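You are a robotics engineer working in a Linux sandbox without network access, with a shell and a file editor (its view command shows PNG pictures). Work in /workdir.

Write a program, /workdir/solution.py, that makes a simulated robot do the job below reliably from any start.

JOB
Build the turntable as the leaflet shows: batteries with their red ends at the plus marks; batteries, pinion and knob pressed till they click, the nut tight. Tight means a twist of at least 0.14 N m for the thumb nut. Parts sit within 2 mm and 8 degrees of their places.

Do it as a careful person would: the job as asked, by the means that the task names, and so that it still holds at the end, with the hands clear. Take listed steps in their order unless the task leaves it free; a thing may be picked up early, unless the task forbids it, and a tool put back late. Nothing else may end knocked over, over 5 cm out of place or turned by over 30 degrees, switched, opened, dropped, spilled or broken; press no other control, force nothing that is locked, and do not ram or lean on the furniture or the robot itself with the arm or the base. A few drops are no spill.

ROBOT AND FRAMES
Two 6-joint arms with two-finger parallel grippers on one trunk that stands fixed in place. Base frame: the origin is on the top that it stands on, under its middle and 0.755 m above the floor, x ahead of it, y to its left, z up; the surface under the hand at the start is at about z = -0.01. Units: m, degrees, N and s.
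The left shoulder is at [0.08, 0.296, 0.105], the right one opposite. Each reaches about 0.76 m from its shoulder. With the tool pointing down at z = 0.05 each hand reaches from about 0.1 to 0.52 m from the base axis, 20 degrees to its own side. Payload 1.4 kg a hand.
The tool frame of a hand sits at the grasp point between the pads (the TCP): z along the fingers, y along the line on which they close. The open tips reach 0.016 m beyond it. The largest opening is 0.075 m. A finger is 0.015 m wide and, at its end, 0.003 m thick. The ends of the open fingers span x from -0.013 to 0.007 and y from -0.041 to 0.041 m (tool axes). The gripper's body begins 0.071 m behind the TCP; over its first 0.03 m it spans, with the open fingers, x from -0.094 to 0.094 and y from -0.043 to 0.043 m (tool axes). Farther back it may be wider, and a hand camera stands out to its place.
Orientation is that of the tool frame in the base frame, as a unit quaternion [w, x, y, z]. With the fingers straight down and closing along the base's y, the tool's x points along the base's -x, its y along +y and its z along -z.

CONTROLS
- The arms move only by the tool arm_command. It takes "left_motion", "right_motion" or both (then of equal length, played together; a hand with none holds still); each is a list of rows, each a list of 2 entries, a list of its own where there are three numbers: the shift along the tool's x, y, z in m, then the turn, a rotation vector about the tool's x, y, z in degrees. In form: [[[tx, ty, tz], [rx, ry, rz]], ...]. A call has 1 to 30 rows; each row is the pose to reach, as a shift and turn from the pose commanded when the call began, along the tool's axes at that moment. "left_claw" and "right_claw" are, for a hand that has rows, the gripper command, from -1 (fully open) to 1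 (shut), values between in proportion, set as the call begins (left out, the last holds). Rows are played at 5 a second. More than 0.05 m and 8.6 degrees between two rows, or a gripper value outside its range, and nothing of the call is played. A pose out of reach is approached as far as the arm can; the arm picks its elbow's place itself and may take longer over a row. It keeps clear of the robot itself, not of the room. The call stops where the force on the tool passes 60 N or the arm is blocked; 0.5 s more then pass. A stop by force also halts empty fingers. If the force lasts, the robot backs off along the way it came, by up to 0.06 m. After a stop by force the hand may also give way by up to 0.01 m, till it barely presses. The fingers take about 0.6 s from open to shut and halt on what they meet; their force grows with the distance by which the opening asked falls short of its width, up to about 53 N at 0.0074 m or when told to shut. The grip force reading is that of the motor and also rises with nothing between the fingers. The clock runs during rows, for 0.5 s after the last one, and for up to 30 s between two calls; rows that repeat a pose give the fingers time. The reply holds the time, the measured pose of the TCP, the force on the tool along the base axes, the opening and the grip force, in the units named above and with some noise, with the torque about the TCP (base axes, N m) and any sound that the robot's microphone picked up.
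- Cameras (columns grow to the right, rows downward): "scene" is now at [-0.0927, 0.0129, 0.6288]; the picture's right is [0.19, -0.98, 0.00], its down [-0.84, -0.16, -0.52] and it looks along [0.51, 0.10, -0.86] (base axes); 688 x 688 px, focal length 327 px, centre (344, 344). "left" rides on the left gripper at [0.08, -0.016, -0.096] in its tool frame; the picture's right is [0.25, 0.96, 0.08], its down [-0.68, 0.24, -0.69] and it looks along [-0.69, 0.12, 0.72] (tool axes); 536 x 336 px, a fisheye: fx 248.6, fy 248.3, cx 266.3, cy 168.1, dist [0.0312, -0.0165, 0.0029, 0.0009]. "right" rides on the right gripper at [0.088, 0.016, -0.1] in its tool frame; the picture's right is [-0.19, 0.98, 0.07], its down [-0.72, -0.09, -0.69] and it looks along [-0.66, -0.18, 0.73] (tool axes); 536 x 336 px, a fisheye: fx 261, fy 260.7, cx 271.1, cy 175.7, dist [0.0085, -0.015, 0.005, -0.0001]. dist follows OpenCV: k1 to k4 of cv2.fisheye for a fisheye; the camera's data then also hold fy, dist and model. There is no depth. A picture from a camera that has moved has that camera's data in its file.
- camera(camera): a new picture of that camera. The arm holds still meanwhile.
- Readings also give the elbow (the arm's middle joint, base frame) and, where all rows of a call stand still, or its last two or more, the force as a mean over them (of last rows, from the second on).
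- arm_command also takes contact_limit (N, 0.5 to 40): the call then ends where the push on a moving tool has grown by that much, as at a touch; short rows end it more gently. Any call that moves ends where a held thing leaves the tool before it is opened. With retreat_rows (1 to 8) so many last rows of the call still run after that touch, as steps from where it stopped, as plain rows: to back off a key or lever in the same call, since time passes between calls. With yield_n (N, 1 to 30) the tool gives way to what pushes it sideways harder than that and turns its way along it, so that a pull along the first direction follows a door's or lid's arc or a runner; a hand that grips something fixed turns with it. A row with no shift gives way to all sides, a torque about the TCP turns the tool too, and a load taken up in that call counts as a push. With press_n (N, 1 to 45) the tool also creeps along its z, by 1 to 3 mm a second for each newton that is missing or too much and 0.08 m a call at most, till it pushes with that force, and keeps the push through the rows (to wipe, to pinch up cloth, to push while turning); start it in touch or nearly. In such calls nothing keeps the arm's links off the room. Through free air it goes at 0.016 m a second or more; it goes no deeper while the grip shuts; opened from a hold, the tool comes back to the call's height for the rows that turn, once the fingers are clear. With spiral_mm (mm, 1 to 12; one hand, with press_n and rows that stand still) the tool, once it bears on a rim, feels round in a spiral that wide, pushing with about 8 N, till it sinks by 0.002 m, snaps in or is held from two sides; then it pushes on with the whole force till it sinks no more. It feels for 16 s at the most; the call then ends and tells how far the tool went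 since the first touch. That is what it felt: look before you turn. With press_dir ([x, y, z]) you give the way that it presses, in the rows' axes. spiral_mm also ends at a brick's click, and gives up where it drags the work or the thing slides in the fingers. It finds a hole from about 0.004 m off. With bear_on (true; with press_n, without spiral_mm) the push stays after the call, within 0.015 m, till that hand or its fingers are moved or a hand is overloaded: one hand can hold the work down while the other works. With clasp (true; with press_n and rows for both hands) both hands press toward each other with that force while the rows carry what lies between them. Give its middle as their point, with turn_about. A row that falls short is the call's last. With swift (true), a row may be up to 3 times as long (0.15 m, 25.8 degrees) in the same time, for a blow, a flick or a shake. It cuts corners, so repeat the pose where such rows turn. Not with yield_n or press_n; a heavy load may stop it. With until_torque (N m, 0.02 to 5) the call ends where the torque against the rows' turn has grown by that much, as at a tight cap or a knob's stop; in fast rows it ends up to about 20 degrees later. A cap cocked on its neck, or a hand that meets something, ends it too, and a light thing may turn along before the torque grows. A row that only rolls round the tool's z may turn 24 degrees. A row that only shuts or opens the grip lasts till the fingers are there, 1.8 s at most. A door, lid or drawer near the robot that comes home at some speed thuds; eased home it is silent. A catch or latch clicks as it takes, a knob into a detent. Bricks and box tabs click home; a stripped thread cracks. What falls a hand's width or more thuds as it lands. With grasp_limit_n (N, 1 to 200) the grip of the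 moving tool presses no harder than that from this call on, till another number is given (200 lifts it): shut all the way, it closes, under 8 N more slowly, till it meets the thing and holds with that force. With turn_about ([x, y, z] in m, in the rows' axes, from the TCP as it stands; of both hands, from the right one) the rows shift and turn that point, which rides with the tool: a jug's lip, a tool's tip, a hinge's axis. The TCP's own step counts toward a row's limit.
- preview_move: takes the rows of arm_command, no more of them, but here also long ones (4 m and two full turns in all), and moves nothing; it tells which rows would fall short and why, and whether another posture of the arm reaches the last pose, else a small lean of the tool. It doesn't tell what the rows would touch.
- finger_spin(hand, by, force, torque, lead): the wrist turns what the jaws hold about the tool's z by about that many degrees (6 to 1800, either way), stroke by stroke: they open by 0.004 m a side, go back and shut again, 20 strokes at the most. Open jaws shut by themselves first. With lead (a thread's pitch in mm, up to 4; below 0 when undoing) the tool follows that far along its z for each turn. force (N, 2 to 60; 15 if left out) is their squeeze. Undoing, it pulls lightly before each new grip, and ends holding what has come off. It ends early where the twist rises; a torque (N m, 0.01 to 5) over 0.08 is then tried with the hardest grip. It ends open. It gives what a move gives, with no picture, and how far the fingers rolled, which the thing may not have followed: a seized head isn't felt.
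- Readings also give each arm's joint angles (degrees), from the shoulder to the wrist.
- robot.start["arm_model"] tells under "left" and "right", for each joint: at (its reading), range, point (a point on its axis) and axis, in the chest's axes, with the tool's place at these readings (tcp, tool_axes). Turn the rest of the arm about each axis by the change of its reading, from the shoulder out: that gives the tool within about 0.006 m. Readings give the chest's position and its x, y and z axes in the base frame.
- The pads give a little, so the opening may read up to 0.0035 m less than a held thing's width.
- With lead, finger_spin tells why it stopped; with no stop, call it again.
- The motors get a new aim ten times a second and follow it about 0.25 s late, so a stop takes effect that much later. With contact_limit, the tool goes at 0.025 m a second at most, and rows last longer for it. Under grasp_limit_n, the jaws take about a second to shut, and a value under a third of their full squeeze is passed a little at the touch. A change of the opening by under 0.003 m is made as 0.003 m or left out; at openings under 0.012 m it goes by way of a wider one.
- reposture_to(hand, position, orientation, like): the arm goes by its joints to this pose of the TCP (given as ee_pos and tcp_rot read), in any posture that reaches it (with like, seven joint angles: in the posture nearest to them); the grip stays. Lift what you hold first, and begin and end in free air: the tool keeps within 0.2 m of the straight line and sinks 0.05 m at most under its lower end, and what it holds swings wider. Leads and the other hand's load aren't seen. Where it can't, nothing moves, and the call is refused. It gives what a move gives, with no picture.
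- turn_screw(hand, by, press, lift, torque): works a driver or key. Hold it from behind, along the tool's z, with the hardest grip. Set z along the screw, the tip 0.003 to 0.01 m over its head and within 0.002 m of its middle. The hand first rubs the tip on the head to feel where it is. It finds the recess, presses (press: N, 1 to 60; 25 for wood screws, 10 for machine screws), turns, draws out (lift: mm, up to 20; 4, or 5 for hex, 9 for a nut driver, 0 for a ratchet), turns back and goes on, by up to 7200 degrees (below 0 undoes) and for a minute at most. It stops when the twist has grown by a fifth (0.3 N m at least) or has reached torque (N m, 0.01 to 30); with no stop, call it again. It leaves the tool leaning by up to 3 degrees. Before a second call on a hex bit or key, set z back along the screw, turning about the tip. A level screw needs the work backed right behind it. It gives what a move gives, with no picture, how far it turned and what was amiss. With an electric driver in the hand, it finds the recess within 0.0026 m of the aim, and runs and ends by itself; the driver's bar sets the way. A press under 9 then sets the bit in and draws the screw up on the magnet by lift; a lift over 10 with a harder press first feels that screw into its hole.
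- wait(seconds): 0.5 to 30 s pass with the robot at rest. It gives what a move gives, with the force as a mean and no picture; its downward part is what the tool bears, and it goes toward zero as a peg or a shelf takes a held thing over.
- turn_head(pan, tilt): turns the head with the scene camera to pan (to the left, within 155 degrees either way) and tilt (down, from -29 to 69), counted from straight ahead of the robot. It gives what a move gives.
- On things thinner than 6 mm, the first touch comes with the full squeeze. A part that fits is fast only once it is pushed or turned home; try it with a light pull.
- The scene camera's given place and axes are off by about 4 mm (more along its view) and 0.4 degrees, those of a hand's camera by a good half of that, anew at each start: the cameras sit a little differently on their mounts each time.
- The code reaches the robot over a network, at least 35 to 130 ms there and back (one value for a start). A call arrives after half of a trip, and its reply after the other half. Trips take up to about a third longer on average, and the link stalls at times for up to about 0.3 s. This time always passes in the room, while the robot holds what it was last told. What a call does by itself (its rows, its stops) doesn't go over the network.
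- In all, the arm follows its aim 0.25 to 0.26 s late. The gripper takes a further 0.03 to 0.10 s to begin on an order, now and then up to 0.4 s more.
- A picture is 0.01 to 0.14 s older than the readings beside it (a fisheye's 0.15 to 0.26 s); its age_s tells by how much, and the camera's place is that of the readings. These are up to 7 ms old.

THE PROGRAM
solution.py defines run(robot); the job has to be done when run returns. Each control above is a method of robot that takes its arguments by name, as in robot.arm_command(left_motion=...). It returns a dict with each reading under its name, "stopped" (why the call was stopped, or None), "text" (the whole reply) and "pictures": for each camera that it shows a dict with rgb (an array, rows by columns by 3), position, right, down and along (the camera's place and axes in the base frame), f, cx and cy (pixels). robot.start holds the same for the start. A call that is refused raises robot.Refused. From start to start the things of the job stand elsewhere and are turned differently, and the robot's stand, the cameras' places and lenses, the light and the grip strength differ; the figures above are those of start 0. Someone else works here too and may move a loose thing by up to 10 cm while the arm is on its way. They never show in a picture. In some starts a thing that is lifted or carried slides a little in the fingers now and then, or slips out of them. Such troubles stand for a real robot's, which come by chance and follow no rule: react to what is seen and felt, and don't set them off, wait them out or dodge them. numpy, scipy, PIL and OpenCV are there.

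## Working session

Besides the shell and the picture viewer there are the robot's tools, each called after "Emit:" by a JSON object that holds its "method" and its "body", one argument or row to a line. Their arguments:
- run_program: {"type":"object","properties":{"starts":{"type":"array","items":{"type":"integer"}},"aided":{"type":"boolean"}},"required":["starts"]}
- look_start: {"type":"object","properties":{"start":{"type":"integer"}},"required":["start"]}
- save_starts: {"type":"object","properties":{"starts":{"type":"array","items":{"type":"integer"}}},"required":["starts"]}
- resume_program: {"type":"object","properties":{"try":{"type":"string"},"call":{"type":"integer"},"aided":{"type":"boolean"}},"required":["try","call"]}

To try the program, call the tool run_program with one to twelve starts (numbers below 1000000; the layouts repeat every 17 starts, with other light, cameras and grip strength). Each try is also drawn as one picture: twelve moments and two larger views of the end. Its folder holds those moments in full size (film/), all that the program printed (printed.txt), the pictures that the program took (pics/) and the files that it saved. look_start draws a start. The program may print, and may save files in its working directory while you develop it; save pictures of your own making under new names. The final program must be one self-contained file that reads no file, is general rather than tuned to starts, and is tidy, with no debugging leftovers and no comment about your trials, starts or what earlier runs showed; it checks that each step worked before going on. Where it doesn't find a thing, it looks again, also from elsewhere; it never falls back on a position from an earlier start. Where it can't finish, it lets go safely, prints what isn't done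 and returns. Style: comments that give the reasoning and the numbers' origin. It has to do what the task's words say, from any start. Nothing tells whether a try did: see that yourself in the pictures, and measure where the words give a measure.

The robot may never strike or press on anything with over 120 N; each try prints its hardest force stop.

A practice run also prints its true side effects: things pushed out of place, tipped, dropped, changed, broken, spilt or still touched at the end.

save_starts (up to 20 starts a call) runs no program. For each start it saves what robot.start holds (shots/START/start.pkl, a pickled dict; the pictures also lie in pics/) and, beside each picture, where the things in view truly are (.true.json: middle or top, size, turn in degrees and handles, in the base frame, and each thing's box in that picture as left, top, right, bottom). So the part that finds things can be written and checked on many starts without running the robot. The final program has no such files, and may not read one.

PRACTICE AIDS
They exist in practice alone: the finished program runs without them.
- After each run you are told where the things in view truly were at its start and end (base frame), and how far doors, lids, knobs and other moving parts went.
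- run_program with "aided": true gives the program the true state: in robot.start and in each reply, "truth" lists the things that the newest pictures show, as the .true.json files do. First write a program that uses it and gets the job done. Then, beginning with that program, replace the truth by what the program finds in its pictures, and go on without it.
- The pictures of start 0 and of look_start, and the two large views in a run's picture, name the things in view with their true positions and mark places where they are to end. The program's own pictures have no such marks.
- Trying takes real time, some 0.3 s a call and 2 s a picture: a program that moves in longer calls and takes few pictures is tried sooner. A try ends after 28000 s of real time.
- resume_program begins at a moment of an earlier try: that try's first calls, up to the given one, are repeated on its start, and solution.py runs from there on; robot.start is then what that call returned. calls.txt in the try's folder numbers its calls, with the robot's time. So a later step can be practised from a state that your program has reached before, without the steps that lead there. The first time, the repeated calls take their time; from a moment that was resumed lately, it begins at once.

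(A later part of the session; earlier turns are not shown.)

Emit:
{"method": "run_program", "body": {
  "starts": [237,254,221,224,228,216,200,201,202,209,210,214]
}}

```text
start 237: the simulator could not run this start; take another

start 254: the simulator could not run this start; take another

start 221: the simulator could not run this start; take another

start 224: the program ran to its end; ended at 1244 s after 709 calls; force stops 0; side effects: none; picture: runs/055_start224/film.png
truly, at the start (base frame, m): motor middle [0.158, -0.159, 0.006], turned 79.0 degrees; blue gear middle [0.303, 0.336, 0.006], turned -69.0 degrees; yellow gear middle [0.29, 0.549, 0.006], turned -67.0 degrees; red gear middle [0.298, 0.402, 0.008], turned 101.0 degrees; ball post middle [0.243, 0.348, 0.022], turned 74.0 degrees; ball post middle [0.22, 0.294, 0.022], turned -37.0 degrees; ball post middle [0.242, 0.429, 0.022], turned 139.0 degrees; ball post middle [0.198, 0.448, 0.022], turned -27.0 degrees; platter middle [0.43, -0.371, 0.01], turned -149.0 degrees; pinion middle [0.196, -0.208, 0.005], turned 2.0 degrees; battery middle [0.188, -0.03, -0.003], turned 109.0 degrees; battery middle [0.378, -0.096, -0.003], turned 170.0 degrees; battery middle [0.372, -0.033, -0.003], turned -7.0 degrees; thumb nut middle [0.241, -0.414, 0.007], turned -168.0 degrees; speed knob middle [0.426, -0.205, 0.007], turned -69.0 degrees; turntable housing middle [0.313, 0.152, 0.042], turned -91.0 degrees
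truly, at the end (base frame, m): motor middle [0.345, 0.204, 0.021], turned 54.0 degrees; blue gear middle [0.303, 0.336, 0.006], turned -69.0 degrees; yellow gear middle [0.29, 0.549, 0.006], turned -67.0 degrees; red gear middle [0.298, 0.402, 0.008], turned 101.0 degrees; ball post middle [0.243, 0.348, 0.022], turned 74.0 degrees; ball post middle [0.22, 0.294, 0.022], turned -37.0 degrees; ball post middle [0.242, 0.429, 0.022], turned 139.0 degrees; ball post middle [0.198, 0.448, 0.022], turned -27.0 degrees; platter middle [0.43, -0.371, 0.01], turned -149.0 degrees; battery middle [0.26, 0.154, 0.017], turned -90.0 degrees; battery middle [0.234, 0.154, 0.017], turned -90.0 degrees; battery middle [0.286, 0.153, 0.017], turned -90.0 degrees; thumb nut middle [0.241, -0.414, 0.007], turned -168.0 degrees; speed knob middle [0.426, -0.205, 0.007], turned -69.0 degrees; turntable leaflet middle [0.441, 0.47, 0.132], turned -91.0 degrees; pair of orange shorts middle [0.119, 0.909, 0.189], its own corners (two of the hem, then the upper outer ends) [[0.077, 0.921, 0.157], [0.079, 0.801, 0.157], [0.187, 0.789, 0.16], [0.216, 0.929, 0.158]], the middle of its top edge [0.139, 0.832, 0.157], 18% lying open
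Trying again, as stopped in row 3 (left hand): the arm was blocked (hand on something outside); the commanded pose is now the measured one.
Trying again, as the pinion doesn't click.
Trying again, as the pinion isn't where it was.
ended Defeat("a pinion isn't to be seen")

start 228: the program ran to its end; ended at 1777 s after 1336 calls; force stops 0; side effects: none; picture: runs/055_start228/film.png
truly, at the start (base frame, m): motor middle [0.215, -0.216, 0.018], turned 179.0 degrees; blue gear middle [0.228, 0.357, 0.009], turned -160.0 degrees; yellow gear middle [0.181, 0.617, 0.009], turned -111.0 degrees; red gear middle [0.218, 0.444, 0.01], turned 118.0 degrees; ball post middle [0.17, 0.446, 0.025], turned -171.0 degrees; ball post middle [0.149, 0.238, 0.025], turned 152.0 degrees; ball post middle [0.172, 0.485, 0.025], turned -135.0 degrees; ball post middle [0.121, 0.629, 0.025], turned -87.0 degrees; platter middle [0.413, -0.301, 0.013], turned 82.0 degrees; pinion middle [0.267, -0.24, 0.008], turned -110.0 degrees; battery middle [0.495, -0.018, 0.009], turned 96.0 degrees; battery middle [0.205, -0.27, 0.009], turned -140.0 degrees; battery middle [0.449, -0.143, 0.009], turned 174.0 degrees; thumb nut middle [0.372, 0.066, 0.0], turned -132.0 degrees; speed knob middle [0.212, -0.317, 0.01], turned -34.0 degrees; turntable leaflet middle [0.358, 0.538, 0.134], turned -84.0 degrees
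truly, at the end (base frame, m): ball post middle [0.198, 0.262, 0.031], turned 178.0 degrees; platter middle [0.27, 0.208, 0.065], turned -109.0 degrees; thumb nut middle [0.27, 0.207, 0.084], turned -25.0 degrees; speed knob middle [0.196, 0.11, 0.052], turned 93.0 degrees; turntable leaflet middle [0.358, 0.538, 0.134], turned -84.0 degrees; turntable housing middle [0.27, 0.207, 0.045], turned -84.0 degrees; blue backdrop board middle [0.324, 0.17, 0.002], turned -84.0 degrees
Trying again, as the hand has met something.
built

start 216: the program ran to its end; ended at 1756 s after 1104 calls; force stops 0; side effects: none; picture: runs/055_start216/film.png
truly, at the start (base frame, m): motor middle [0.232, 0.018, 0.008], turned -53.0 degrees; blue gear middle [0.25, 0.589, 0.008], turned 155.0 degrees; yellow gear middle [0.21, 0.385, 0.008], turned -78.0 degrees; red gear middle [0.248, 0.45, 0.01], turned -14.0 degrees; ball post middle [0.117, 0.185, 0.0], turned -94.0 degrees; ball post middle [0.229, 0.511, 0.024], turned 20.0 degrees; ball post middle [0.173, 0.447, 0.024], turned 170.0 degrees; ball post middle [0.173, 0.541, 0.024], turned 88.0 degrees; platter middle [0.334, -0.337, 0.012], turned -12.0 degrees; pinion middle [0.153, -0.024, -0.002], turned 144.0 degrees; battery middle [0.438, -0.131, 0.008], turned 113.0 degrees; battery middle [0.297, -0.059, -0.001], turned 17.0 degrees; battery middle [0.4, -0.035, 0.008], turned 85.0 degrees; thumb nut middle [0.119, -0.354, 0.008], turned 0.0 degrees; speed knob middle [0.161, -0.237, 0.009], turned 60.0 degrees; turntable leaflet middle [0.406, 0.506, 0.133], turned -93.0 degrees
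truly, at the end (base frame, m): ball post middle [0.33, 0.127, 0.03], turned -66.0 degrees; ball post middle [0.198, 0.133, 0.03], turned -36.0 degrees; platter middle [0.267, 0.191, 0.064], turned 153.0 degrees; battery middle [0.189, 0.196, 0.018], turned -92.0 degrees; thumb nut middle [0.267, 0.192, 0.083], turned -153.0 degrees; speed knob middle [0.179, 0.107, 0.051], turned 174.0 degrees; turntable leaflet middle [0.406, 0.506, 0.133], turned -93.0 degrees; turntable housing middle [0.267, 0.192, 0.044], turned -93.0 degrees; blue backdrop board middle [0.316, 0.146, 0.001], turned -93.0 degrees
Trying again, as the ball post isn't where it was.
Trying again, as the thumb nut leaves the hand less room than it seemed.
built

start 200: the program ran to its end; ended at 1657 s after 1089 calls; force stops 0; side effects: none; picture: runs/055_start200/film.png
truly, at the start (base frame, m): motor middle [0.344, -0.035, 0.01], turned -77.0 degrees; blue gear middle [0.128, 0.507, 0.001], turned -66.0 degrees; red gear middle [0.345, 0.389, 0.011], turned 173.0 degrees; ball post middle [0.244, 0.319, 0.025], turned -162.0 degrees; ball post middle [0.265, 0.433, 0.025], turned -9.0 degrees; ball post middle [0.226, 0.478, 0.001], turned -100.0 degrees; ball post middle [0.222, 0.509, 0.016], turned 165.0 degrees; platter middle [0.369, -0.355, 0.014], turned 26.0 degrees; pinion middle [0.384, -0.019, 0.0], turned -105.0 degrees; battery middle [0.52, -0.041, 0.01], turned -46.0 degrees; battery middle [0.383, -0.105, 0.001], turned -101.0 degrees; battery middle [0.437, -0.096, 0.009], turned 4.0 degrees; thumb nut middle [0.272, -0.438, 0.01], turned -63.0 degrees; speed knob middle [0.149, -0.315, 0.003], turned 86.0 degrees; turntable housing middle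 [0.341, 0.149, 0.045], turned -96.0 degrees; blue backdrop board middle [0.386, 0.101, 0.003], turned -96.0 degrees
truly, at the end (base frame, m): ball post middle [0.283, 0.218, 0.031], turned -20.0 degrees; platter middle [0.342, 0.148, 0.066], turned 48.0 degrees; battery middle [0.265, 0.158, 0.02], turned -96.0 degrees; thumb nut middle [0.342, 0.149, 0.085], turned -115.0 degrees; speed knob middle [0.249, 0.07, 0.053], turned -57.0 degrees; turntable leaflet middle [0.499, 0.454, 0.135], turned -96.0 degrees; turntable housing middle [0.342, 0.149, 0.045], turned -96.0 degrees; blue backdrop board middle [0.387, 0.101, 0.003], turned -96.0 degrees
Trying again, as the battery isn't where it was.
Trying again, as the ball post isn't where it was.
Trying again, as the speed knob leaves the hand less room than it seemed.
built

start 201: the program ran to its end; ended at 1493 s after 1049 calls; force stops 0; side effects: none; picture: runs/055_start201/film.png
truly, at the start (base frame, m): motor middle [0.153, -0.14, 0.018], turned 164.0 degrees; blue gear middle [0.307, 0.362, 0.009], turned 53.0 degrees; yellow gear middle [0.286, 0.58, 0.009], turned 109.0 degrees; red gear middle [0.303, 0.449, 0.01], turned 132.0 degrees; ball post middle [0.224, 0.37, 0.025], turned 99.0 degrees; ball post middle [0.251, 0.431, 0.025], turned 46.0 degrees; ball post middle [0.219, 0.465, 0.025], turned 19.0 degrees; ball post middle [0.138, 0.56, 0.016], turned 92.0 degrees; platter middle [0.377, -0.33, 0.013], turned -20.0 degrees; pinion middle [0.28, -0.067, -0.001], turned 178.0 degrees; battery middle [0.477, 0.066, 0.009], turned 91.0 degrees; battery middle [0.364, -0.066, 0.0], turned -42.0 degrees; battery middle [0.378, 0.02, 0.0], turned 170.0 degrees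; thumb nut middle [0.2, -0.378, 0.009], turned -56.0 degrees; speed knob middle [0.159, -0.264, 0.01], turned -146.0 degrees; blue backdrop board middle [0.348, 0.154, 0.002], turned -94.0 degrees
truly, at the end (base frame, m): ball post middle [0.243, 0.266, 0.031], turned 4.0 degrees; platter middle [0.304, 0.198, 0.065], turned -117.0 degrees; battery middle [0.226, 0.205, 0.019], turned -96.0 degrees; thumb nut middle [0.303, 0.198, 0.084], turned 147.0 degrees; speed knob middle [0.211, 0.117, 0.052], turned -2.0 degrees; turntable leaflet middle [0.449, 0.511, 0.134], turned -94.0 degrees; turntable housing middle [0.303, 0.198, 0.045], turned -96.0 degrees; blue backdrop board middle [0.348, 0.154, 0.002], turned -94.0 degrees
Trying again, as the yellow gear isn't where it was.
built

start 202: the program ran to its end; ended at 1305 s after 890 calls; force stops 0; side effects: none; picture: runs/055_start202/film.png
truly, at the start (base frame, m): motor middle [0.298, 0.035, 0.01], turned 68.0 degrees; blue gear middle [0.072, 0.583, 0.001], turned -70.0 degrees; yellow gear middle [0.236, 0.394, 0.01], turned 74.0 degrees; red gear middle [0.243, 0.458, 0.012], turned 129.0 degrees; ball post middle [0.182, 0.376, 0.026], turned 33.0 degrees; ball post middle [0.16, 0.412, 0.026], turned 126.0 degrees; ball post middle [0.149, 0.451, 0.026], turned 88.0 degrees; ball post middle [0.221, 0.578, 0.026], turned 123.0 degrees; platter middle [0.421, -0.283, 0.014], turned 73.0 degrees; pinion middle [0.188, -0.034, 0.0], turned -94.0 degrees; battery middle [0.459, 0.073, 0.01], turned -25.0 degrees; battery middle [0.162, 0.053, 0.001], turned -78.0 degrees; battery middle [0.378, 0.009, 0.001], turned -6.0 degrees; thumb nut middle [0.22, -0.346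, 0.011], turned -86.0 degrees; turntable leaflet middle [0.384, 0.547, 0.136], turned -86.0 degrees; turntable housing middle [0.282, 0.22, 0.046], turned -86.0 degrees
truly, at the end (base frame, m): motor middle [0.311, 0.273, 0.025], turned 70.0 degrees; ball post middle [0.344, 0.286, 0.032], turned 4.0 degrees; ball post middle [0.212, 0.278, 0.032], turned 91.0 degrees; platter middle [0.282, 0.22, 0.066], turned 71.0 degrees; pinion middle [0.311, 0.273, 0.038], turned -40.0 degrees; battery middle [0.256, 0.218, 0.021], turned -87.0 degrees; battery middle [0.23, 0.217, 0.021], turned -87.0 degrees; thumb nut middle [0.282, 0.22, 0.086], turned 100.0 degrees; speed knob middle [0.203, 0.126, 0.053], turned 56.0 degrees; turntable leaflet middle [0.384, 0.547, 0.136], turned -86.0 degrees; turntable housing middle [0.282, 0.22, 0.046], turned -87.0 degrees; blue backdrop board middle [0.334, 0.18, 0.004], turned -86.0 degrees; carton leaflet middle [0.255, -0.275, -0.208], turned -176.0 degrees
built

start 209: the program ran to its end; ended at 1418 s after 944 calls; force stops 0; side effects: none; picture: runs/055_start209/film.png
truly, at the start (base frame, m): motor middle [0.234, -0.182, 0.019], turned 41.0 degrees; blue gear middle [0.269, 0.332, 0.01], turned 159.0 degrees; yellow gear middle [0.271, 0.554, 0.01], turned -147.0 degrees; red gear middle [0.296, 0.383, 0.011], turned -20.0 degrees; ball post middle [0.206, 0.323, 0.025], turned 130.0 degrees; ball post middle [0.226, 0.352, 0.025], turned -165.0 degrees; ball post middle [0.259, 0.44, 0.025], turned 140.0 degrees; ball post middle [0.328, 0.48, 0.025], turned 90.0 degrees; platter middle [0.41, -0.394, 0.014], turned 140.0 degrees; pinion middle [0.252, -0.007, 0.0], turned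 -14.0 degrees; battery middle [0.368, -0.1, 0.001], turned 60.0 degrees; battery middle [0.328, -0.006, 0.001], turned -29.0 degrees; battery middle [0.395, -0.037, 0.001], turned 131.0 degrees; thumb nut middle [0.178, -0.287, 0.01], turned -8.0 degrees; speed knob middle [0.161, -0.367, 0.011], turned 166.0 degrees; turntable housing middle [0.307, 0.143, 0.045], turned -94.0 degrees
truly, at the end (base frame, m): platter middle [0.307, 0.142, 0.066], turned 149.0 degrees; thumb nut middle [0.307, 0.143, 0.085], turned -111.0 degrees; speed knob middle [0.218, 0.06, 0.053], turned -131.0 degrees; turntable leaflet middle [0.45, 0.454, 0.135], turned -94.0 degrees; turntable housing middle [0.307, 0.143, 0.045], turned -94.0 degrees; blue backdrop board middle [0.354, 0.097, 0.003], turned -94.0 degrees
Trying again, as the battery isn't where it was.
built

start 210: the simulator could not run this start; take another

start 214: the simulator could not run this start; take another
```

```bash
cd /workdir; W=180 dev/odd 055 | grep -v "^thumb nut.*TIGHT\|^CHECK"; W=190 dev/tr 055_start224 1 26 60
```

```text
== 055_start200
ends-0.0/0.7 ends-0.5/0.9 ends-0.5/0.9
battery #253 m.82 m.72 g TROUBLE the battery isn't where it was
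red gear #509 m.7 m.66 g rel1.3 P1 low29.8 low22.1 low6.9 low-0.6 SEAT-0.7/0.72 load0.52 hous0.74
ball post #672 m.57 m.75 g TROUBLE the ball post isn't where it was ball post 0 0.58; ball post 1 0.58; ends-0.0/0.7 ends-0.3/1.0 ends-0.3/0.8 ends-0.8/0.9
platter #815 m.92 m.93 g rel0.1 P6 low0.5 SEAT0.6/0.91 load0.94 hous0.71
speed knob #865 m.55 m.51 TROUBLE the speed knob leaves the hand less room than it seemed
speed knob #875 m.64 m.59 g g g rel0.9 down2.0 m.84 load1.00
speed knob #914 m.96 m.95 g rel5.7 P1 low1.5 <snap F31.0> load0.93 hous0.67
== 055_start201
motor 1 0.68;
motor #333 m.73 m.68 g rel6.6 P1 low3.9 low4.1 low4.4 low4.5 low4.6 SEAT0.6/0.88 load0.71 hous0.77
pinion #390 m.67 m.61 g g g rel0.3 P1 low1.6 <snap F36.2> load0.51 hous0.73
yellow gear #472 m.9 m.0 TROUBLE the yellow gear isn't where it was
red gear #519 m.72 m.66 g rel1.4 P1 low30.1 low30.1 low30.2 low30.1 low30.2 SEAT-0.3/0.76 load0.61 hous0.70
== 055_start202
battery #211 m.76 m.73 g g g rel0.2 down1.7 m.81 load0.86
== 055_start209
battery #168 m.02 TROUBLE the battery isn't where it was
== 055_start216
ball post 0 0.48; ball post 1 0.4; ball post 2 0.52;
motor #287 m.78 m.72 g g g rel0.3 P1 low0.2 SEAT0.1/0.96 load0.66 hous0.73
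ball post #604 m.11 TROUBLE the ball post isn't where it was ball post 0 0.3; ball post 1 0.29; ball post 2 0.87; ends0.4/0.2 ends0.3/0.7 ends1.0/0.3
ball post #682 m.53 m.71 g rel20.3 down10.2 m.88 load0.53
thumb nut #899 m.87 m.93 TROUBLE the thumb nut leaves the hand less room than it seemed
thumb nut #922 m.71 m.7 OOR#977 OOR#978 OOR#979 g rel2.5 down-0.5 m.64 load0.57
== 055_start224
motor #307 m.66 m.53 g rel8.9 P2 low4.7 low4.8 low4.9 low5.0 low5.2 SEAT0.5/0.88 load0.66 hous0.78
pinion #367 m.88 m.73 g g g rel0.7 P1 low0.9 TROUBLE stopped in row 3 (left hand): the arm was blocked (hand on something outside); the rel0.2 down1.2 m.62 load0.39 hous0.74
pinion #431 m.66 m.62 g g rel0.3 P1 low5.2 NOTE push_home False TROUBLE the pinion doesn't click load0.42 hous0.76
pinion #511 m.13 TROUBLE the pinion isn't where it was pinion 0 0.36; pinion 1 0.42; pinion 2 0.26; pinion 3 0.32; pinion 4 0.3; pinion 5 0.27; pinion 6 0.27; pinion 7 0.24; pinion
== 055_start228
ball post 0 0.57; ball post 1 0.81; motor 0 0.57; motor 1 0.6;
yellow gear #509 m.8 m.69 g g g rel0.2 P1 low-0.8 SEAT-0.1/0.77 load0.69 hous0.76
ball post #760 m.82 m.83 TROUBLE the hand has met something
slid? 0.39 33 [0.81 0.05 -0.47 -0.02 -1.62 0. ]
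load pinion [-3.86 0.11 22.96] [0.21 -0. -0.98] [0.15 0.11 0.13 0. 0.05 0. ] 0.39 31
PECK hover [1.4 1.85 4.9 ]
 #398 t603.7 l 10 [-1.2 -2.3 6.8] -> [345.3 203.7 59.2] F [-0.1, 0.0, 0.4] w 12.0 53.7 
 #399 t604.7 l 2 [-0.6 -0. 2.4] -> [345.4 203.2 56.9] F [1.2, 0.5, 1.0] w 12.0 54.4 
 #400 t605.6 l 2 [-0.6 -0. 2.4] -> [345.6 203.2 56. ] F [0.7, 0.1, 2.1] w 12.0 54.1 
slid? 0.59 44 [-9.8 2.87 -3.18 0.91 4.1 0.79]
load pinion [4.9 3.14 28.13] [0.14 -0.02 -0.99] [0. 0. 0. 0. 0. 0.] 0.59 44
PECK [0. 0.] [-8.01 7.71 -8.46] 1.6 [0.7 0.1 2.1]
 #402 t606.9 l 2 [0.4 0. -1.6] -> [345.6 203.2 56.1] F [-1.0, 0.4, 1.3] w 12.0 54.5 
 #403 t607.8 l 2 [-5.5 -1.5 1.2] -> [346. 202.4 55.9] F [-1.6, 1.8, 1.4] w 12.0 53.8 
 #404 t608.8 l 2 [-5.3 -1.3 1.2] -> [347.1 200.5 55.9] F [-1.3, 2.0, 2.2] w 12.0 53.9 
slid? 0.61 44 [0.89 0.02 -0.79 -0.05 -2.7 0.04]
load pinion [4.37 3.09 28.11] [0.14 -0.02 -0.99] [0.52 -0.06 -0.05 -0.01 -0.06 0. ] 0.5 46
LOWER [-6.83 5.38 0.89] 4.8 [-1.3 2. 2.2]
 #406 t610.0 l 2 [1.3 0. -4.6] -> [350. 198.8 56.2] F [-1.3, 1.2, 0.2] w 12.0 53.8 
 #407 t611.2 l 3 [-12.2 -0.3 9.2] -> [352.5 197. 54.7] F [2.4, -0.7, 6.3] w 12.0 53.8 
 #408 t612.4 l 3 [-10.3 -0. 11.4] -> [352.7 197. 53.9] F [1.3, -0.6, 11.4] w 12.0 54.2 
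 #409 t613.5 l 3 [-11.2 -0.2 10.4] -> [353. 196.6 53.3] F [1.3, 0.0, 17.2] w 12.0 54.1 
 #410 t614.7 l 3 [-10.5 -0.1 10.4] -> [353.1 196.8 52.7] F [0.8, 0.5, 21.9] w 12.0 53.8 
 #411 t615.8 l 3 [-10.2 -0.3 10.5] -> [353.3 196. 52.1] F [-0.9, 0.5, 27.7] w 12.0 54.0 
 #412 t617.0 l 3 [-9.4 0.2 10.6] -> [353.7 195.9 51.6] F [0.3, 1.2, 31.1] w 12.0 54.1 
 #413 t618.1 l 3 [-8.9 -0.2 10.6] -> [362.8 192.4 38.8] F [-2.1, 0.9, 30.8] w 12.0 54.5 
 #414 t619.5 l 4 [-1.1 -0.6 22.1] -> [360.1 193.2 33.9] F [-0.3, 0.0, 41.0] w 12.0 53.7 
 #415 t620.9 l 4 [-8. 0.2 15. ] -> [360.6 193.1 33.2] F [-3.6, 2.9, 46.9] w 12.0 54.1 
 #416 t622.3 l 3 [-6.9 -0.1 10.5] -> [354.2 198.8 44.7] F [-0.6, -0.7, 1.3] w 11.6 54.4 stopped in row 3 (left hand): the arm was blocked (hand on something outside); the commanded pose is n
TROUBLE stopped in row 3 (left hand): the arm was blocked (hand on something outside); the commanded pose is now the measured one
 #417 t623.6 l 4 [8. 0.5 -39.2] -> [359.5 195.8 69.9] F [0.2, 0.1, -1.5] w 11.6 54.0 stops so far: 1
 #418 t624.8 l 3 [0. 0. 0.] {'claw': 1.0} -> [359.6 195.9 69.8] F [-0.1, 0.9, -0.4] w 11.6 54.3 stops so far: 1
release 0.2 [-73.11 39.15 78.74 70.38 -0.92 0.16]
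 #420 t629.0 l 14 [71.9 -297.7 11.5] -> [163.9 -38.2 71.7] F [-1.0, 1.6, -0.7] w 11.6 54.4 stops so far: 1
slid? 0.75 36 [9.74 2.48 5.66 1.03 -3.99 0.12]
load pinion [-3.96 5.64 21.09] [0.21 -0.03 -0.98] [0. 0. 0. 0. 0. 0.] 0.75 36
 #422 t630.3 l 3 [4.6 -5.3 34.8] -> [156.7 -31.8 41.3] F [0.4, 1.2, 0.6] w 11.6 53.9 stops so far: 1
 #423 t631.2 l 2 [-2.3 0.3 18.4] -> [155.1 -29.4 21.9] F [-0.1, 2.1, 0.8] w 11.6 54.0 stops so far: 1
 #424 t632.2 l 2 [-0.6 0.1 2.4] -> [155.5 -29.8 20.1] F [-0.2, 0.2, -0.9] w 11.6 54.5 stops so far: 1
 #425 t633.2 l 2 [-0.6 0.1 2.4] -> [155.2 -30. 17.5] F [-0.9, 0.4, 0.5] w 11.6 53.9 stops so far: 1
 #426 t634.1 l 2 [-0.6 0.1 2.4] -> [155.2 -29.9 14.2] F [0.1, -0.1, 0.8] w 11.6 54.4 stops so far: 1
 #427 t635.1 l 2 [-0.6 0.1 2.4] -> [155. -30.1 13.9] F [0.4, -0.2, 1.4] w 12.0 54.2 stops so far: 1
 #428 t636.1 l 2 [0.5 -0.1 -2.2] -> [154.9 -30.1 14. ] F [0.8, -0.2, 1.1] w 12.0 54.5 stops so far: 1
down [-1.3 0.22 1.19]
 #429 t637.4 l 3 [0. 0. 0.] {'claw': 0.28} -> [154.4 -30.5 14.4] F [-0.4, 1.9, 0.8] w 26.8 0.1 stops so far: 1
 #430 t638.8 l 4 [10.5 -1.5 -43.8] -> [154.5 -29.4 52.5] F [-0.4, 0.1, -0.8] w 26.8 0.0 stops so far: 1
NOTE refit 0.72 0.77
loose pinion [-5.87 4.33 -1.42] [-0.89 1.23 -0.24] 0.72 46 mark 0.62
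CHECKPOINT pinion 431 t 638.8 cpu 117 11:49:59
plan pinion [152.96 -25.54 -5.93] 1 2.3 [[153.0, -25.0, -12.0], (0, 0.0, 8.0), [346.0, 203.0, 27.0]]
first grasp 0.0 z [-0.02 0.02 -1. ] y [0.95 0.31 -0.02] 27
 #433 t640.6 l 3 [9.9 50.1 -14.4] {'claw': 0.28} -> [198.9 -10.6 70.7] F [0.9, -1.6, 1.3] w 26.8 0.0 stops so far: 1
loose pinion [-0.63 -0.85 -0.14] [-0.01 0.09 -0.03] 0.76 45 mark 0.66
 #435 t642.0 l 3 [-2.4 -47.2 23.4] -> [157. -24.6 52.6] F [0.6, -0.6, 1.4] w 26.8 0.1 stops so far: 1
NOTE refit 0.68 0.7
loose pinion [0.57 -0.67 1.01] [0.07 -0.2 -0.03] 0.68 47 mark 0.62
cramp 0.0 0.0 1.7
 #437 t643.4 l 3 [-1.5 -2.9 29.4] -> [153.5 -28.2 22.2] F [0.1, 0.0, 1.1] w 26.8 0.0 stops so far: 1
 #438 t644.3 l 2 [1.6 1.1 -0.7] -> [153.9 -25.9 20.8] F [-1.0, 4.1, -0.1] w 26.8 0.1 stops so far: 1
 #439 t645.3 l 2 [-0.4 0. -2.2] -> [154.3 -26. 21.2] F [0.6, 0.0, 0.3] w 26.8 0.0 stops so far: 1
 #440 t646.2 l 2 [-0.7 -0.3 8.8] -> [154.4 -26.7 14.4] F [0.7, -1.2, -0.4] w 26.8 0.0 stops so far: 1
 #441 t647.2 l 2 [0.2 -0.2 6. ] -> [154.3 -26.7 11.5] F [0.3, 1.5, 3.3] w 26.8 0.1 stops so far: 1
at grasp [0.44 0.29 -2.35 0.06 -0.26 0.08] 0.0
 #443 t648.5 l 2 [-0. -0.4 -12.2] -> [153. -25.2 17.8] F [-1.9, 3.9, -0.4] w 26.8 0.0 stops so far: 1
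 #444 t649.4 l 2 [-1.4 0.4 -5.7] -> [153.8 -26.8 21. ] F [-0.3, 1.7, -2.2] w 26.8 0.0 stops so far: 1
 #445 t650.4 l 2 [0.2 0.1 -2.4] -> [154.2 -27.6 24.1] F [-0.5, -1.5, -0.1] w 26.8 0.1 stops so far: 1
 #446 t651.3 l 2 [0.6 -0. 11.2] -> [153.7 -27.4 18.3] F [0.8, -1.0, -0.1] w 26.8 0.1 stops so far: 1
 #447 t652.3 l 2 [0.4 0.4 9.4] -> [154.1 -27.4 11.6] F [0.9, -2.1, 4.7] w 26.8 0.0 stops so far: 1
at grasp [-0.23 -0.27 -2.2 0.14 -0.58 -0.15] 0.0
 #449 t654.1 l 5 [0. 0. 0.] {'claw': 1.0} -> [154.3 -27.1 11.6] F [-0.2, 0.6, 0.6] w 12.0 53.9 stops so far: 1
 #450 t655.7 l 5 [1.3 -0.2 -50.1] -> [154.4 -25. 53. ] F [0.2, -0.7, -1.1] w 11.6 53.9 stops so far: 1
slid? 0.57 30 [0.42 0.23 0.78 0.01 2.3 -0. ]
load pinion [0.71 -0.02 21.39] [-0.01 0. -1. ] [-0.22 -0.02 -0.04 -0. -0.05 0. ] 0.44 32
release 0.3 [-19.55 18.14 101.01 60.49 -0.13 -5.81]
 #452 t659.6 l 14 [165.6 248.4 -56.6] -> [348. 200.6 120.8] F [0.4, 0.1, 1.6] w 11.6 53.9 stops so far: 1
slid? 0.56 32 [0.13 0.03 0.18 0. -1.19 -0. ]
load pinion [0.65 -0.06 21.32] [-0.01 0. -1. ] [-0.17 -0.06 0.02 -0. -0.08 0. ] 0.42 33
 #454 t660.8 l 2 [3.4 2.9 6.9] -> [344.9 204.8 112.8] F [0.3, -0.6, 1.2] w 11.6 54.1 stops so far: 1
 #455 t662.0 l 3 [-1.9 0.6 39. ] -> [346.4 203.6 74. ] F [-0.4, -1.0, 0.8] w 11.6 54.0 stops so far: 1
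 #456 t662.9 l 2 [0.5 1.1 0.2] -> [346.8 205. 73.8] F [-0.4, -0.2, -0.2] w 11.6 53.7 stops so far: 1
 #457 t665.5 l 10 [0. -0.4 13. ] -> [346.7 206.1 60.5] F [0.1, 0.1, 1.0] w 11.6 54.3 stops so far: 1
slid? 0.71 31 [0.15 0.01 0.37 -0. -3.59 -0. ]
load pinion [0.2 0.08 21.28] [-0.01 -0. -1. ] [0.28 0.08 0.07 0. -0.07 -0. ] 0.63 30
PECK hover [2.38 2.19 2.76]
 #459 t668.3 l 10 [1.1 -3. 4.8] -> [344.4 203.9 55.8] F [0.0, 0.0, 0.2] w 11.6 53.9 stops so far: 1
 #460 t669.3 l 2 [-0. -0. 2.5] -> [344. 204. 53.8] F [1.1, 0.9, 1.9] w 11.6 54.8 stops so far: 1
 #461 t670.2 l 2 [-0. -0. 2.5] -> [344.1 204.2 53.7] F [0.5, -0.5, 3.8] w 11.6 54.0 stops so far: 1
slid? 0.81 26 [0.45 0.33 -0.35 0.01 -2.45 -0. ]
load pinion [0.07 -0.23 21.29] [-0.01 -0. -1. ] [0.41 -0.23 0.06 0. -0. 0. ] 0.62 29
PECK [0. 0.] [-0.44 -0.13 -4.33] 2.4 [0.5 -0.5 3.8]
```

```bash
cd /workdir && dev/lg 055_start224 462 512 150 | cut -c1-130 | sed 's/stops so far.*//'; cat dev/ov.py | head -20; ls runs/055_start224/o0[345]* | sed 's/.*\///' | tr '\n' ' '
```

```text
housing [-0.04 0.48 -0.22 0.01 -0.01 -0.02] 0.81 895
slid? 0.81 26 [0.45 0.33 -0.35 0.01 -2.45 -0. ]
load pinion [0.07 -0.23 21.29] [-0.01 -0. -1. ] [0.41 -0.23 0.06 0. -0. 0. ] 0.62 29
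PECK [0. 0.] [-0.44 -0.13 -4.33] 2.4 [0.5 -0.5 3.8]
 #463 t671.5 l 2 [0. 0. -2.4] -> [343.9 204.2 53.8] F [-1.3, 1.0, 1.6] w 11.6 54.1 
 #464 t672.4 l 2 [-0.2 0.3 2.5] -> [344.1 204.2 53.7] F [0.2, 0.1, 2.9] w 11.6 54.2 
 #465 t673.4 l 2 [-0.1 0.2 2.5] -> [344.2 204.1 53.6] F [1.1, 0.3, 4.0] w 11.6 54.7 
housing [0.03 -0.19 -0.1 -0.01 -0.02 -0.01] 0.81 892
slid? 0.79 29 [-0.04 0.1 0.51 0.01 1.15 -0. ]
load pinion [0.15 -0.14 20.79] [-0.03 -0. -1. ] [0. 0. 0. 0. 0. 0.] 0.79 29
LOWER [-0.48 -0.04 5.17] 4.8 [1.1 0.3 4. ]
 #467 t674.6 l 2 [0. 0. -4.8] -> [344. 204.2 53.8] F [0.6, -0.3, 2.8] w 11.6 52.9 
 #468 t675.8 l 3 [-1.4 -0.5 8.3] -> [344.1 203.8 53.3] F [1.1, 0.2, 7.3] w 11.6 54.2 
 #469 t676.9 l 3 [-1.1 -0.4 8.8] -> [344.3 203.7 52.5] F [-0.8, 0.8, 10.3] w 11.6 53.7 
 #470 t678.1 l 3 [-0.9 -0.5 9.1] -> [344.4 203.6 52.1] F [0.1, 0.3, 16.2] w 11.6 54.6 
 #471 t679.3 l 3 [-0.7 -0.5 8.7] -> [344.6 203.5 51.7] F [-1.2, 1.7, 20.6] w 11.6 53.5 
 #472 t680.4 l 3 [-0.5 -0.5 8.7] -> [344.7 203.5 51.3] F [-1.2, 0.8, 25.8] w 11.6 54.2 
 #473 t681.6 l 3 [-0.4 -0.5 8.7] -> [342.9 203.7 48.5] F [-1.0, 0.9, 29.6] w 11.6 54.3 
 #474 t682.8 l 3 [-0.9 -0.2 11.1] -> [342.4 203.6 46.6] F [-2.1, 1.1, 34.5] w 11.6 53.9 
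 #475 t683.9 l 3 [0. -0.4 10.2] -> [339. 204.7 36.1] F [-0.2, -0.1, 33.8] w 12.0 54.5 
 #476 t685.3 l 4 [-0.2 -0.4 18.5] -> [339.4 205.2 35.3] F [-0.8, 0.5, 43.3] w 12.0 54.1 
 #477 t686.4 l 3 [0.9 -0.8 9. ] -> [339.1 204.5 34.9] F [-1.7, 0.2, 49.8] w 12.0 54.2 
 #478 t687.6 l 3 [1. -0.2 8.5] -> [339.3 204.9 34.5] F [-1.7, 1.0, 53.6] w 12.0 54.1 
 #479 t690.8 l 13 [6.1 3.1 -90.2] -> [341. 205.3 42.3] F [1.4, -0.2, 7.2] w 12.0 54.0 
 #480 t691.7 l 2 [0.3 0.1 -7.8] -> [341. 205.5 42.6] F [-1.1, 0.2, 2.9] w 12.0 54.1 
PRESS False
 #481 t693.1 l 3 [0. 0. 0.] {'claw': 0.52} -> [342. 205.5 42.9] F [0.1, 0.1, 1.1] w 18.0 0.1 
 #482 t694.4 l 4 [1. 0.4 -45.1] -> [343. 203.7 81.8] F [0.6, 0.8, -1.7] w 18.0 0.1 
 #483 t695.8 l 4 [0. 0. 0.] {'claw': 0.89} -> [343.8 203.3 83.6] F [-0.3, 0.3, -0.5] w 4.0 0.0 
 #484 t696.8 l 2 [-0.5 0.9 18.7] -> [344. 203.9 68.4] F [0.3, -0.1, -0.1] w 4.0 0.0 
 #485 t697.7 l 2 [-0.3 0.4 3.5] -> [344.2 204.2 64.7] F [-0.4, 0.9, 1.5] w 4.0 0.0 
 #486 t698.7 l 2 [-0.4 -0.1 9.8] -> [343.8 205.1 54.7] F [-0.1, -0.7, 0.8] w 4.0 0.0 
 #487 t699.6 l 2 [-1. -0.6 -0.2] -> [343.7 204.6 53.8] F [-0.7, -0.5, 0.1] w 4.0 0.1 
 #488 t700.6 l 2 [-0.8 -0.1 -1.1] -> [344.1 204.6 53.3] F [-1.2, 0.9, -0.6] w 4.0 0.0 
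 #489 t701.6 l 2 [-0.1 -0. 2.5] -> [344.9 204.1 52.4] F [-1.0, 0.3, 0.5] w 4.0 0.1 
 #490 t702.5 l 2 [-0. -0. 2.5] -> [346.3 203.8 50.5] F [0.1, 0.3, 0.4] w 4.0 0.1 
 #491 t703.5 l 2 [-0. -0. 2.5] -> [346. 203.6 48. ] F [0.2, 0.6, 0.3] w 4.0 0.1 
 #492 t704.4 l 2 [-0. -0. 2.5] -> [346.6 203.3 46.2] F [0.8, 0.9, 0.6] w 4.0 0.0 
 #493 t705.4 l 2 [-0. -0. 2.5] -> [346.3 203.7 43.7] F [1.2, -0.2, 1.9] w 4.0 0.1 
 #494 t706.3 l 2 [-0. -0. 2.5] -> [346.3 203.6 43.7] F [0.8, -0.7, 3.8] w 4.0 0.0 
 #495 t707.3 l 2 [0.1 0. -5.4] -> [345.9 203.5 43.9] F [-2.8, 0.8, 0.5] w 4.0 0.0 
 #496 t708.5 l 3 [-1.4 -0.6 8.4] -> [346.2 203.3 43.7] F [2.1, -0.3, 4.9] w 4.0 0.1 
 #497 t709.6 l 3 [-1. -0.6 8.6] -> [346.3 203.3 43.2] F [-0.7, 0.8, 8.5] w 4.0 0.0 
 #498 t710.8 l 3 [-1. -0.6 8.9] -> [346.2 203.3 43. ] F [-0.7, 0.5, 13.2] w 4.0 0.0 
 #499 t711.9 l 3 [-0.8 -0.5 8.6] -> [346.2 202.9 42.6] F [-0.5, 0.4, 17.9] w 4.0 0.2 
 #500 t713.1 l 3 [-0.5 -0.4 8.8] -> [346.3 203.3 42. ] F [-1.0, -0.1, 22.9] w 4.0 0.0 
 #501 t714.2 l 3 [-0.4 -0.8 9. ] -> [346.1 202.9 41.3] F [-1.3, 0.5, 27.8] w 4.0 0.0 
 #502 t715.4 l 3 [-0.2 -0.3 9. ] -> [344.2 203.6 37.4] F [-1.2, 0.7, 31.1] w 4.0 0.1 
 #503 t716.6 l 3 [-0.6 -0.5 12.2] -> [344.4 203.8 36.9] F [-1.7, -0.3, 36.7] w 4.0 0.1 
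 #504 t717.7 l 3 [0.3 -0.7 8.8] -> [344.1 202.6 36.6] F [-1.2, 0.1, 43.3] w 4.0 0.0 
 #505 t718.9 l 3 [0.6 0.1 8.6] -> [344.1 202.6 36.2] F [-0.1, -0.4, 47.7] w 4.0 0.0 
 #506 t720.0 l 3 [0.7 -0.5 8.6] -> [344.2 202.8 35.8] F [-1.4, 0.4, 52.5] w 4.0 0.1 
 #507 t723.2 l 13 [6.8 3.3 -91.1] -> [346.2 203.3 43.5] F [-1.2, 0.4, 4.7] w 4.0 0.0 
 #508 t724.1 l 2 [0.3 0.1 -7.7] -> [346.2 203.7 45.2] F [1.0, 0.1, 0.4] w 4.0 0.1 
NOTE push_home False
 #509 t725.3 l 3 [0.3 0.2 -30.1] -> [344.9 203.8 70.8] F [0.5, -0.2, -1.0] w 4.0 0.1 
 #510 t726.5 l 2 [0. 0. 0.] {'claw': 0.28} -> [345. 203.7 70.8] F [0.0, 0.1, 0.1] w 26.8 0.1 
TROUBLE the pinion doesn't click
 #511 t727.8 l 4 [0.9 0.2 -40. ] -> [345.3 204.3 109.8] F [-0.2, 0.6, -1.8] w 26.8 0.1 
CHECKPOINT pinion 511 t 727.8 cpu 120 11:53:41
plan pinion [341.42 205.53 27.5 ] 1 4.9 [[341.0, 206.0, 22.0], (0, 0.0, 8.0), [345.0, 204.0, 27.0]]
first grasp 2.6 z [-0.03 0.01 -1. ] y [0.3 0.95 -0. ] 27
 #512 t730.7 l 5 [-1.9 -50.3 -11.5] {'claw': 0.28} -> [325.4 158.5 126.5] F [-0.9, 0.5, 0.8] w 26.8 0.1 
# ov.py run from to [pattern] ... : montage of overlays
import sys,glob,cv2,numpy as np
a=sys.argv[1:];size=int(a.pop(0));ims=[]
while a:
    r,lo,hi=a[:3];a=a[3:];seen=set()
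    for f in sorted(glob.glob(f'/workdir/runs/{r}/o*.jpg')):
        n=int(f.split('/o')[-1][:4])
        if int(lo)<=n<=int(hi): ims.append(cv2.resize(cv2.imread(f),(size,size),interpolation=cv2.INTER_AREA))
c=1300//size
while len(ims)%c: ims.append(0*ims[0])
cv2.imwrite('/tmp/a.png',np.vstack([np.hstack(ims[k:k+c]) for k in range(0,len(ims),c)]))
o0311_loose_motor.jpg o0313_loose_motor.jpg o0322_load_motor.jpg o0324_load_motor.jpg o0330_load_motor.jpg o0333_load_motor.jpg o0337_load_motor.jpg o0341_load_motor.jpg o0345_load_motor.jpg o0349_load_motor.jpg o0353_load_motor.jpg o0357_load_motor.jpg o0367_seat_motor.jpg o0370_loose_pinion.jpg o0372_loose_pinion.jpg o0392_load_pinion.jpg o0394_load_pinion.jpg o0397_load_pinion.jpg o0401_load_pinion.jpg o0405_load_pinion.jpg o0421_load_pinion.jpg o0431_loose_pinion.jpg o0434_loose_pinion.jpg o0436_loose_pinion.jpg o0451_load_pinion.jpg o0453_load_pinion.jpg o0458_load_pinion.jpg o0462_load_pinion.jpg o0466_load_pinion.jpg o0513_loose_pinion.jpg 
```

```bash
cd /workdir && python dev/ov.py 325 055_start224 370 405 055_start224 436 436 055_start224 451 451 055_start224 458 458 055_start224 466 513
```

```text
(no output)
```

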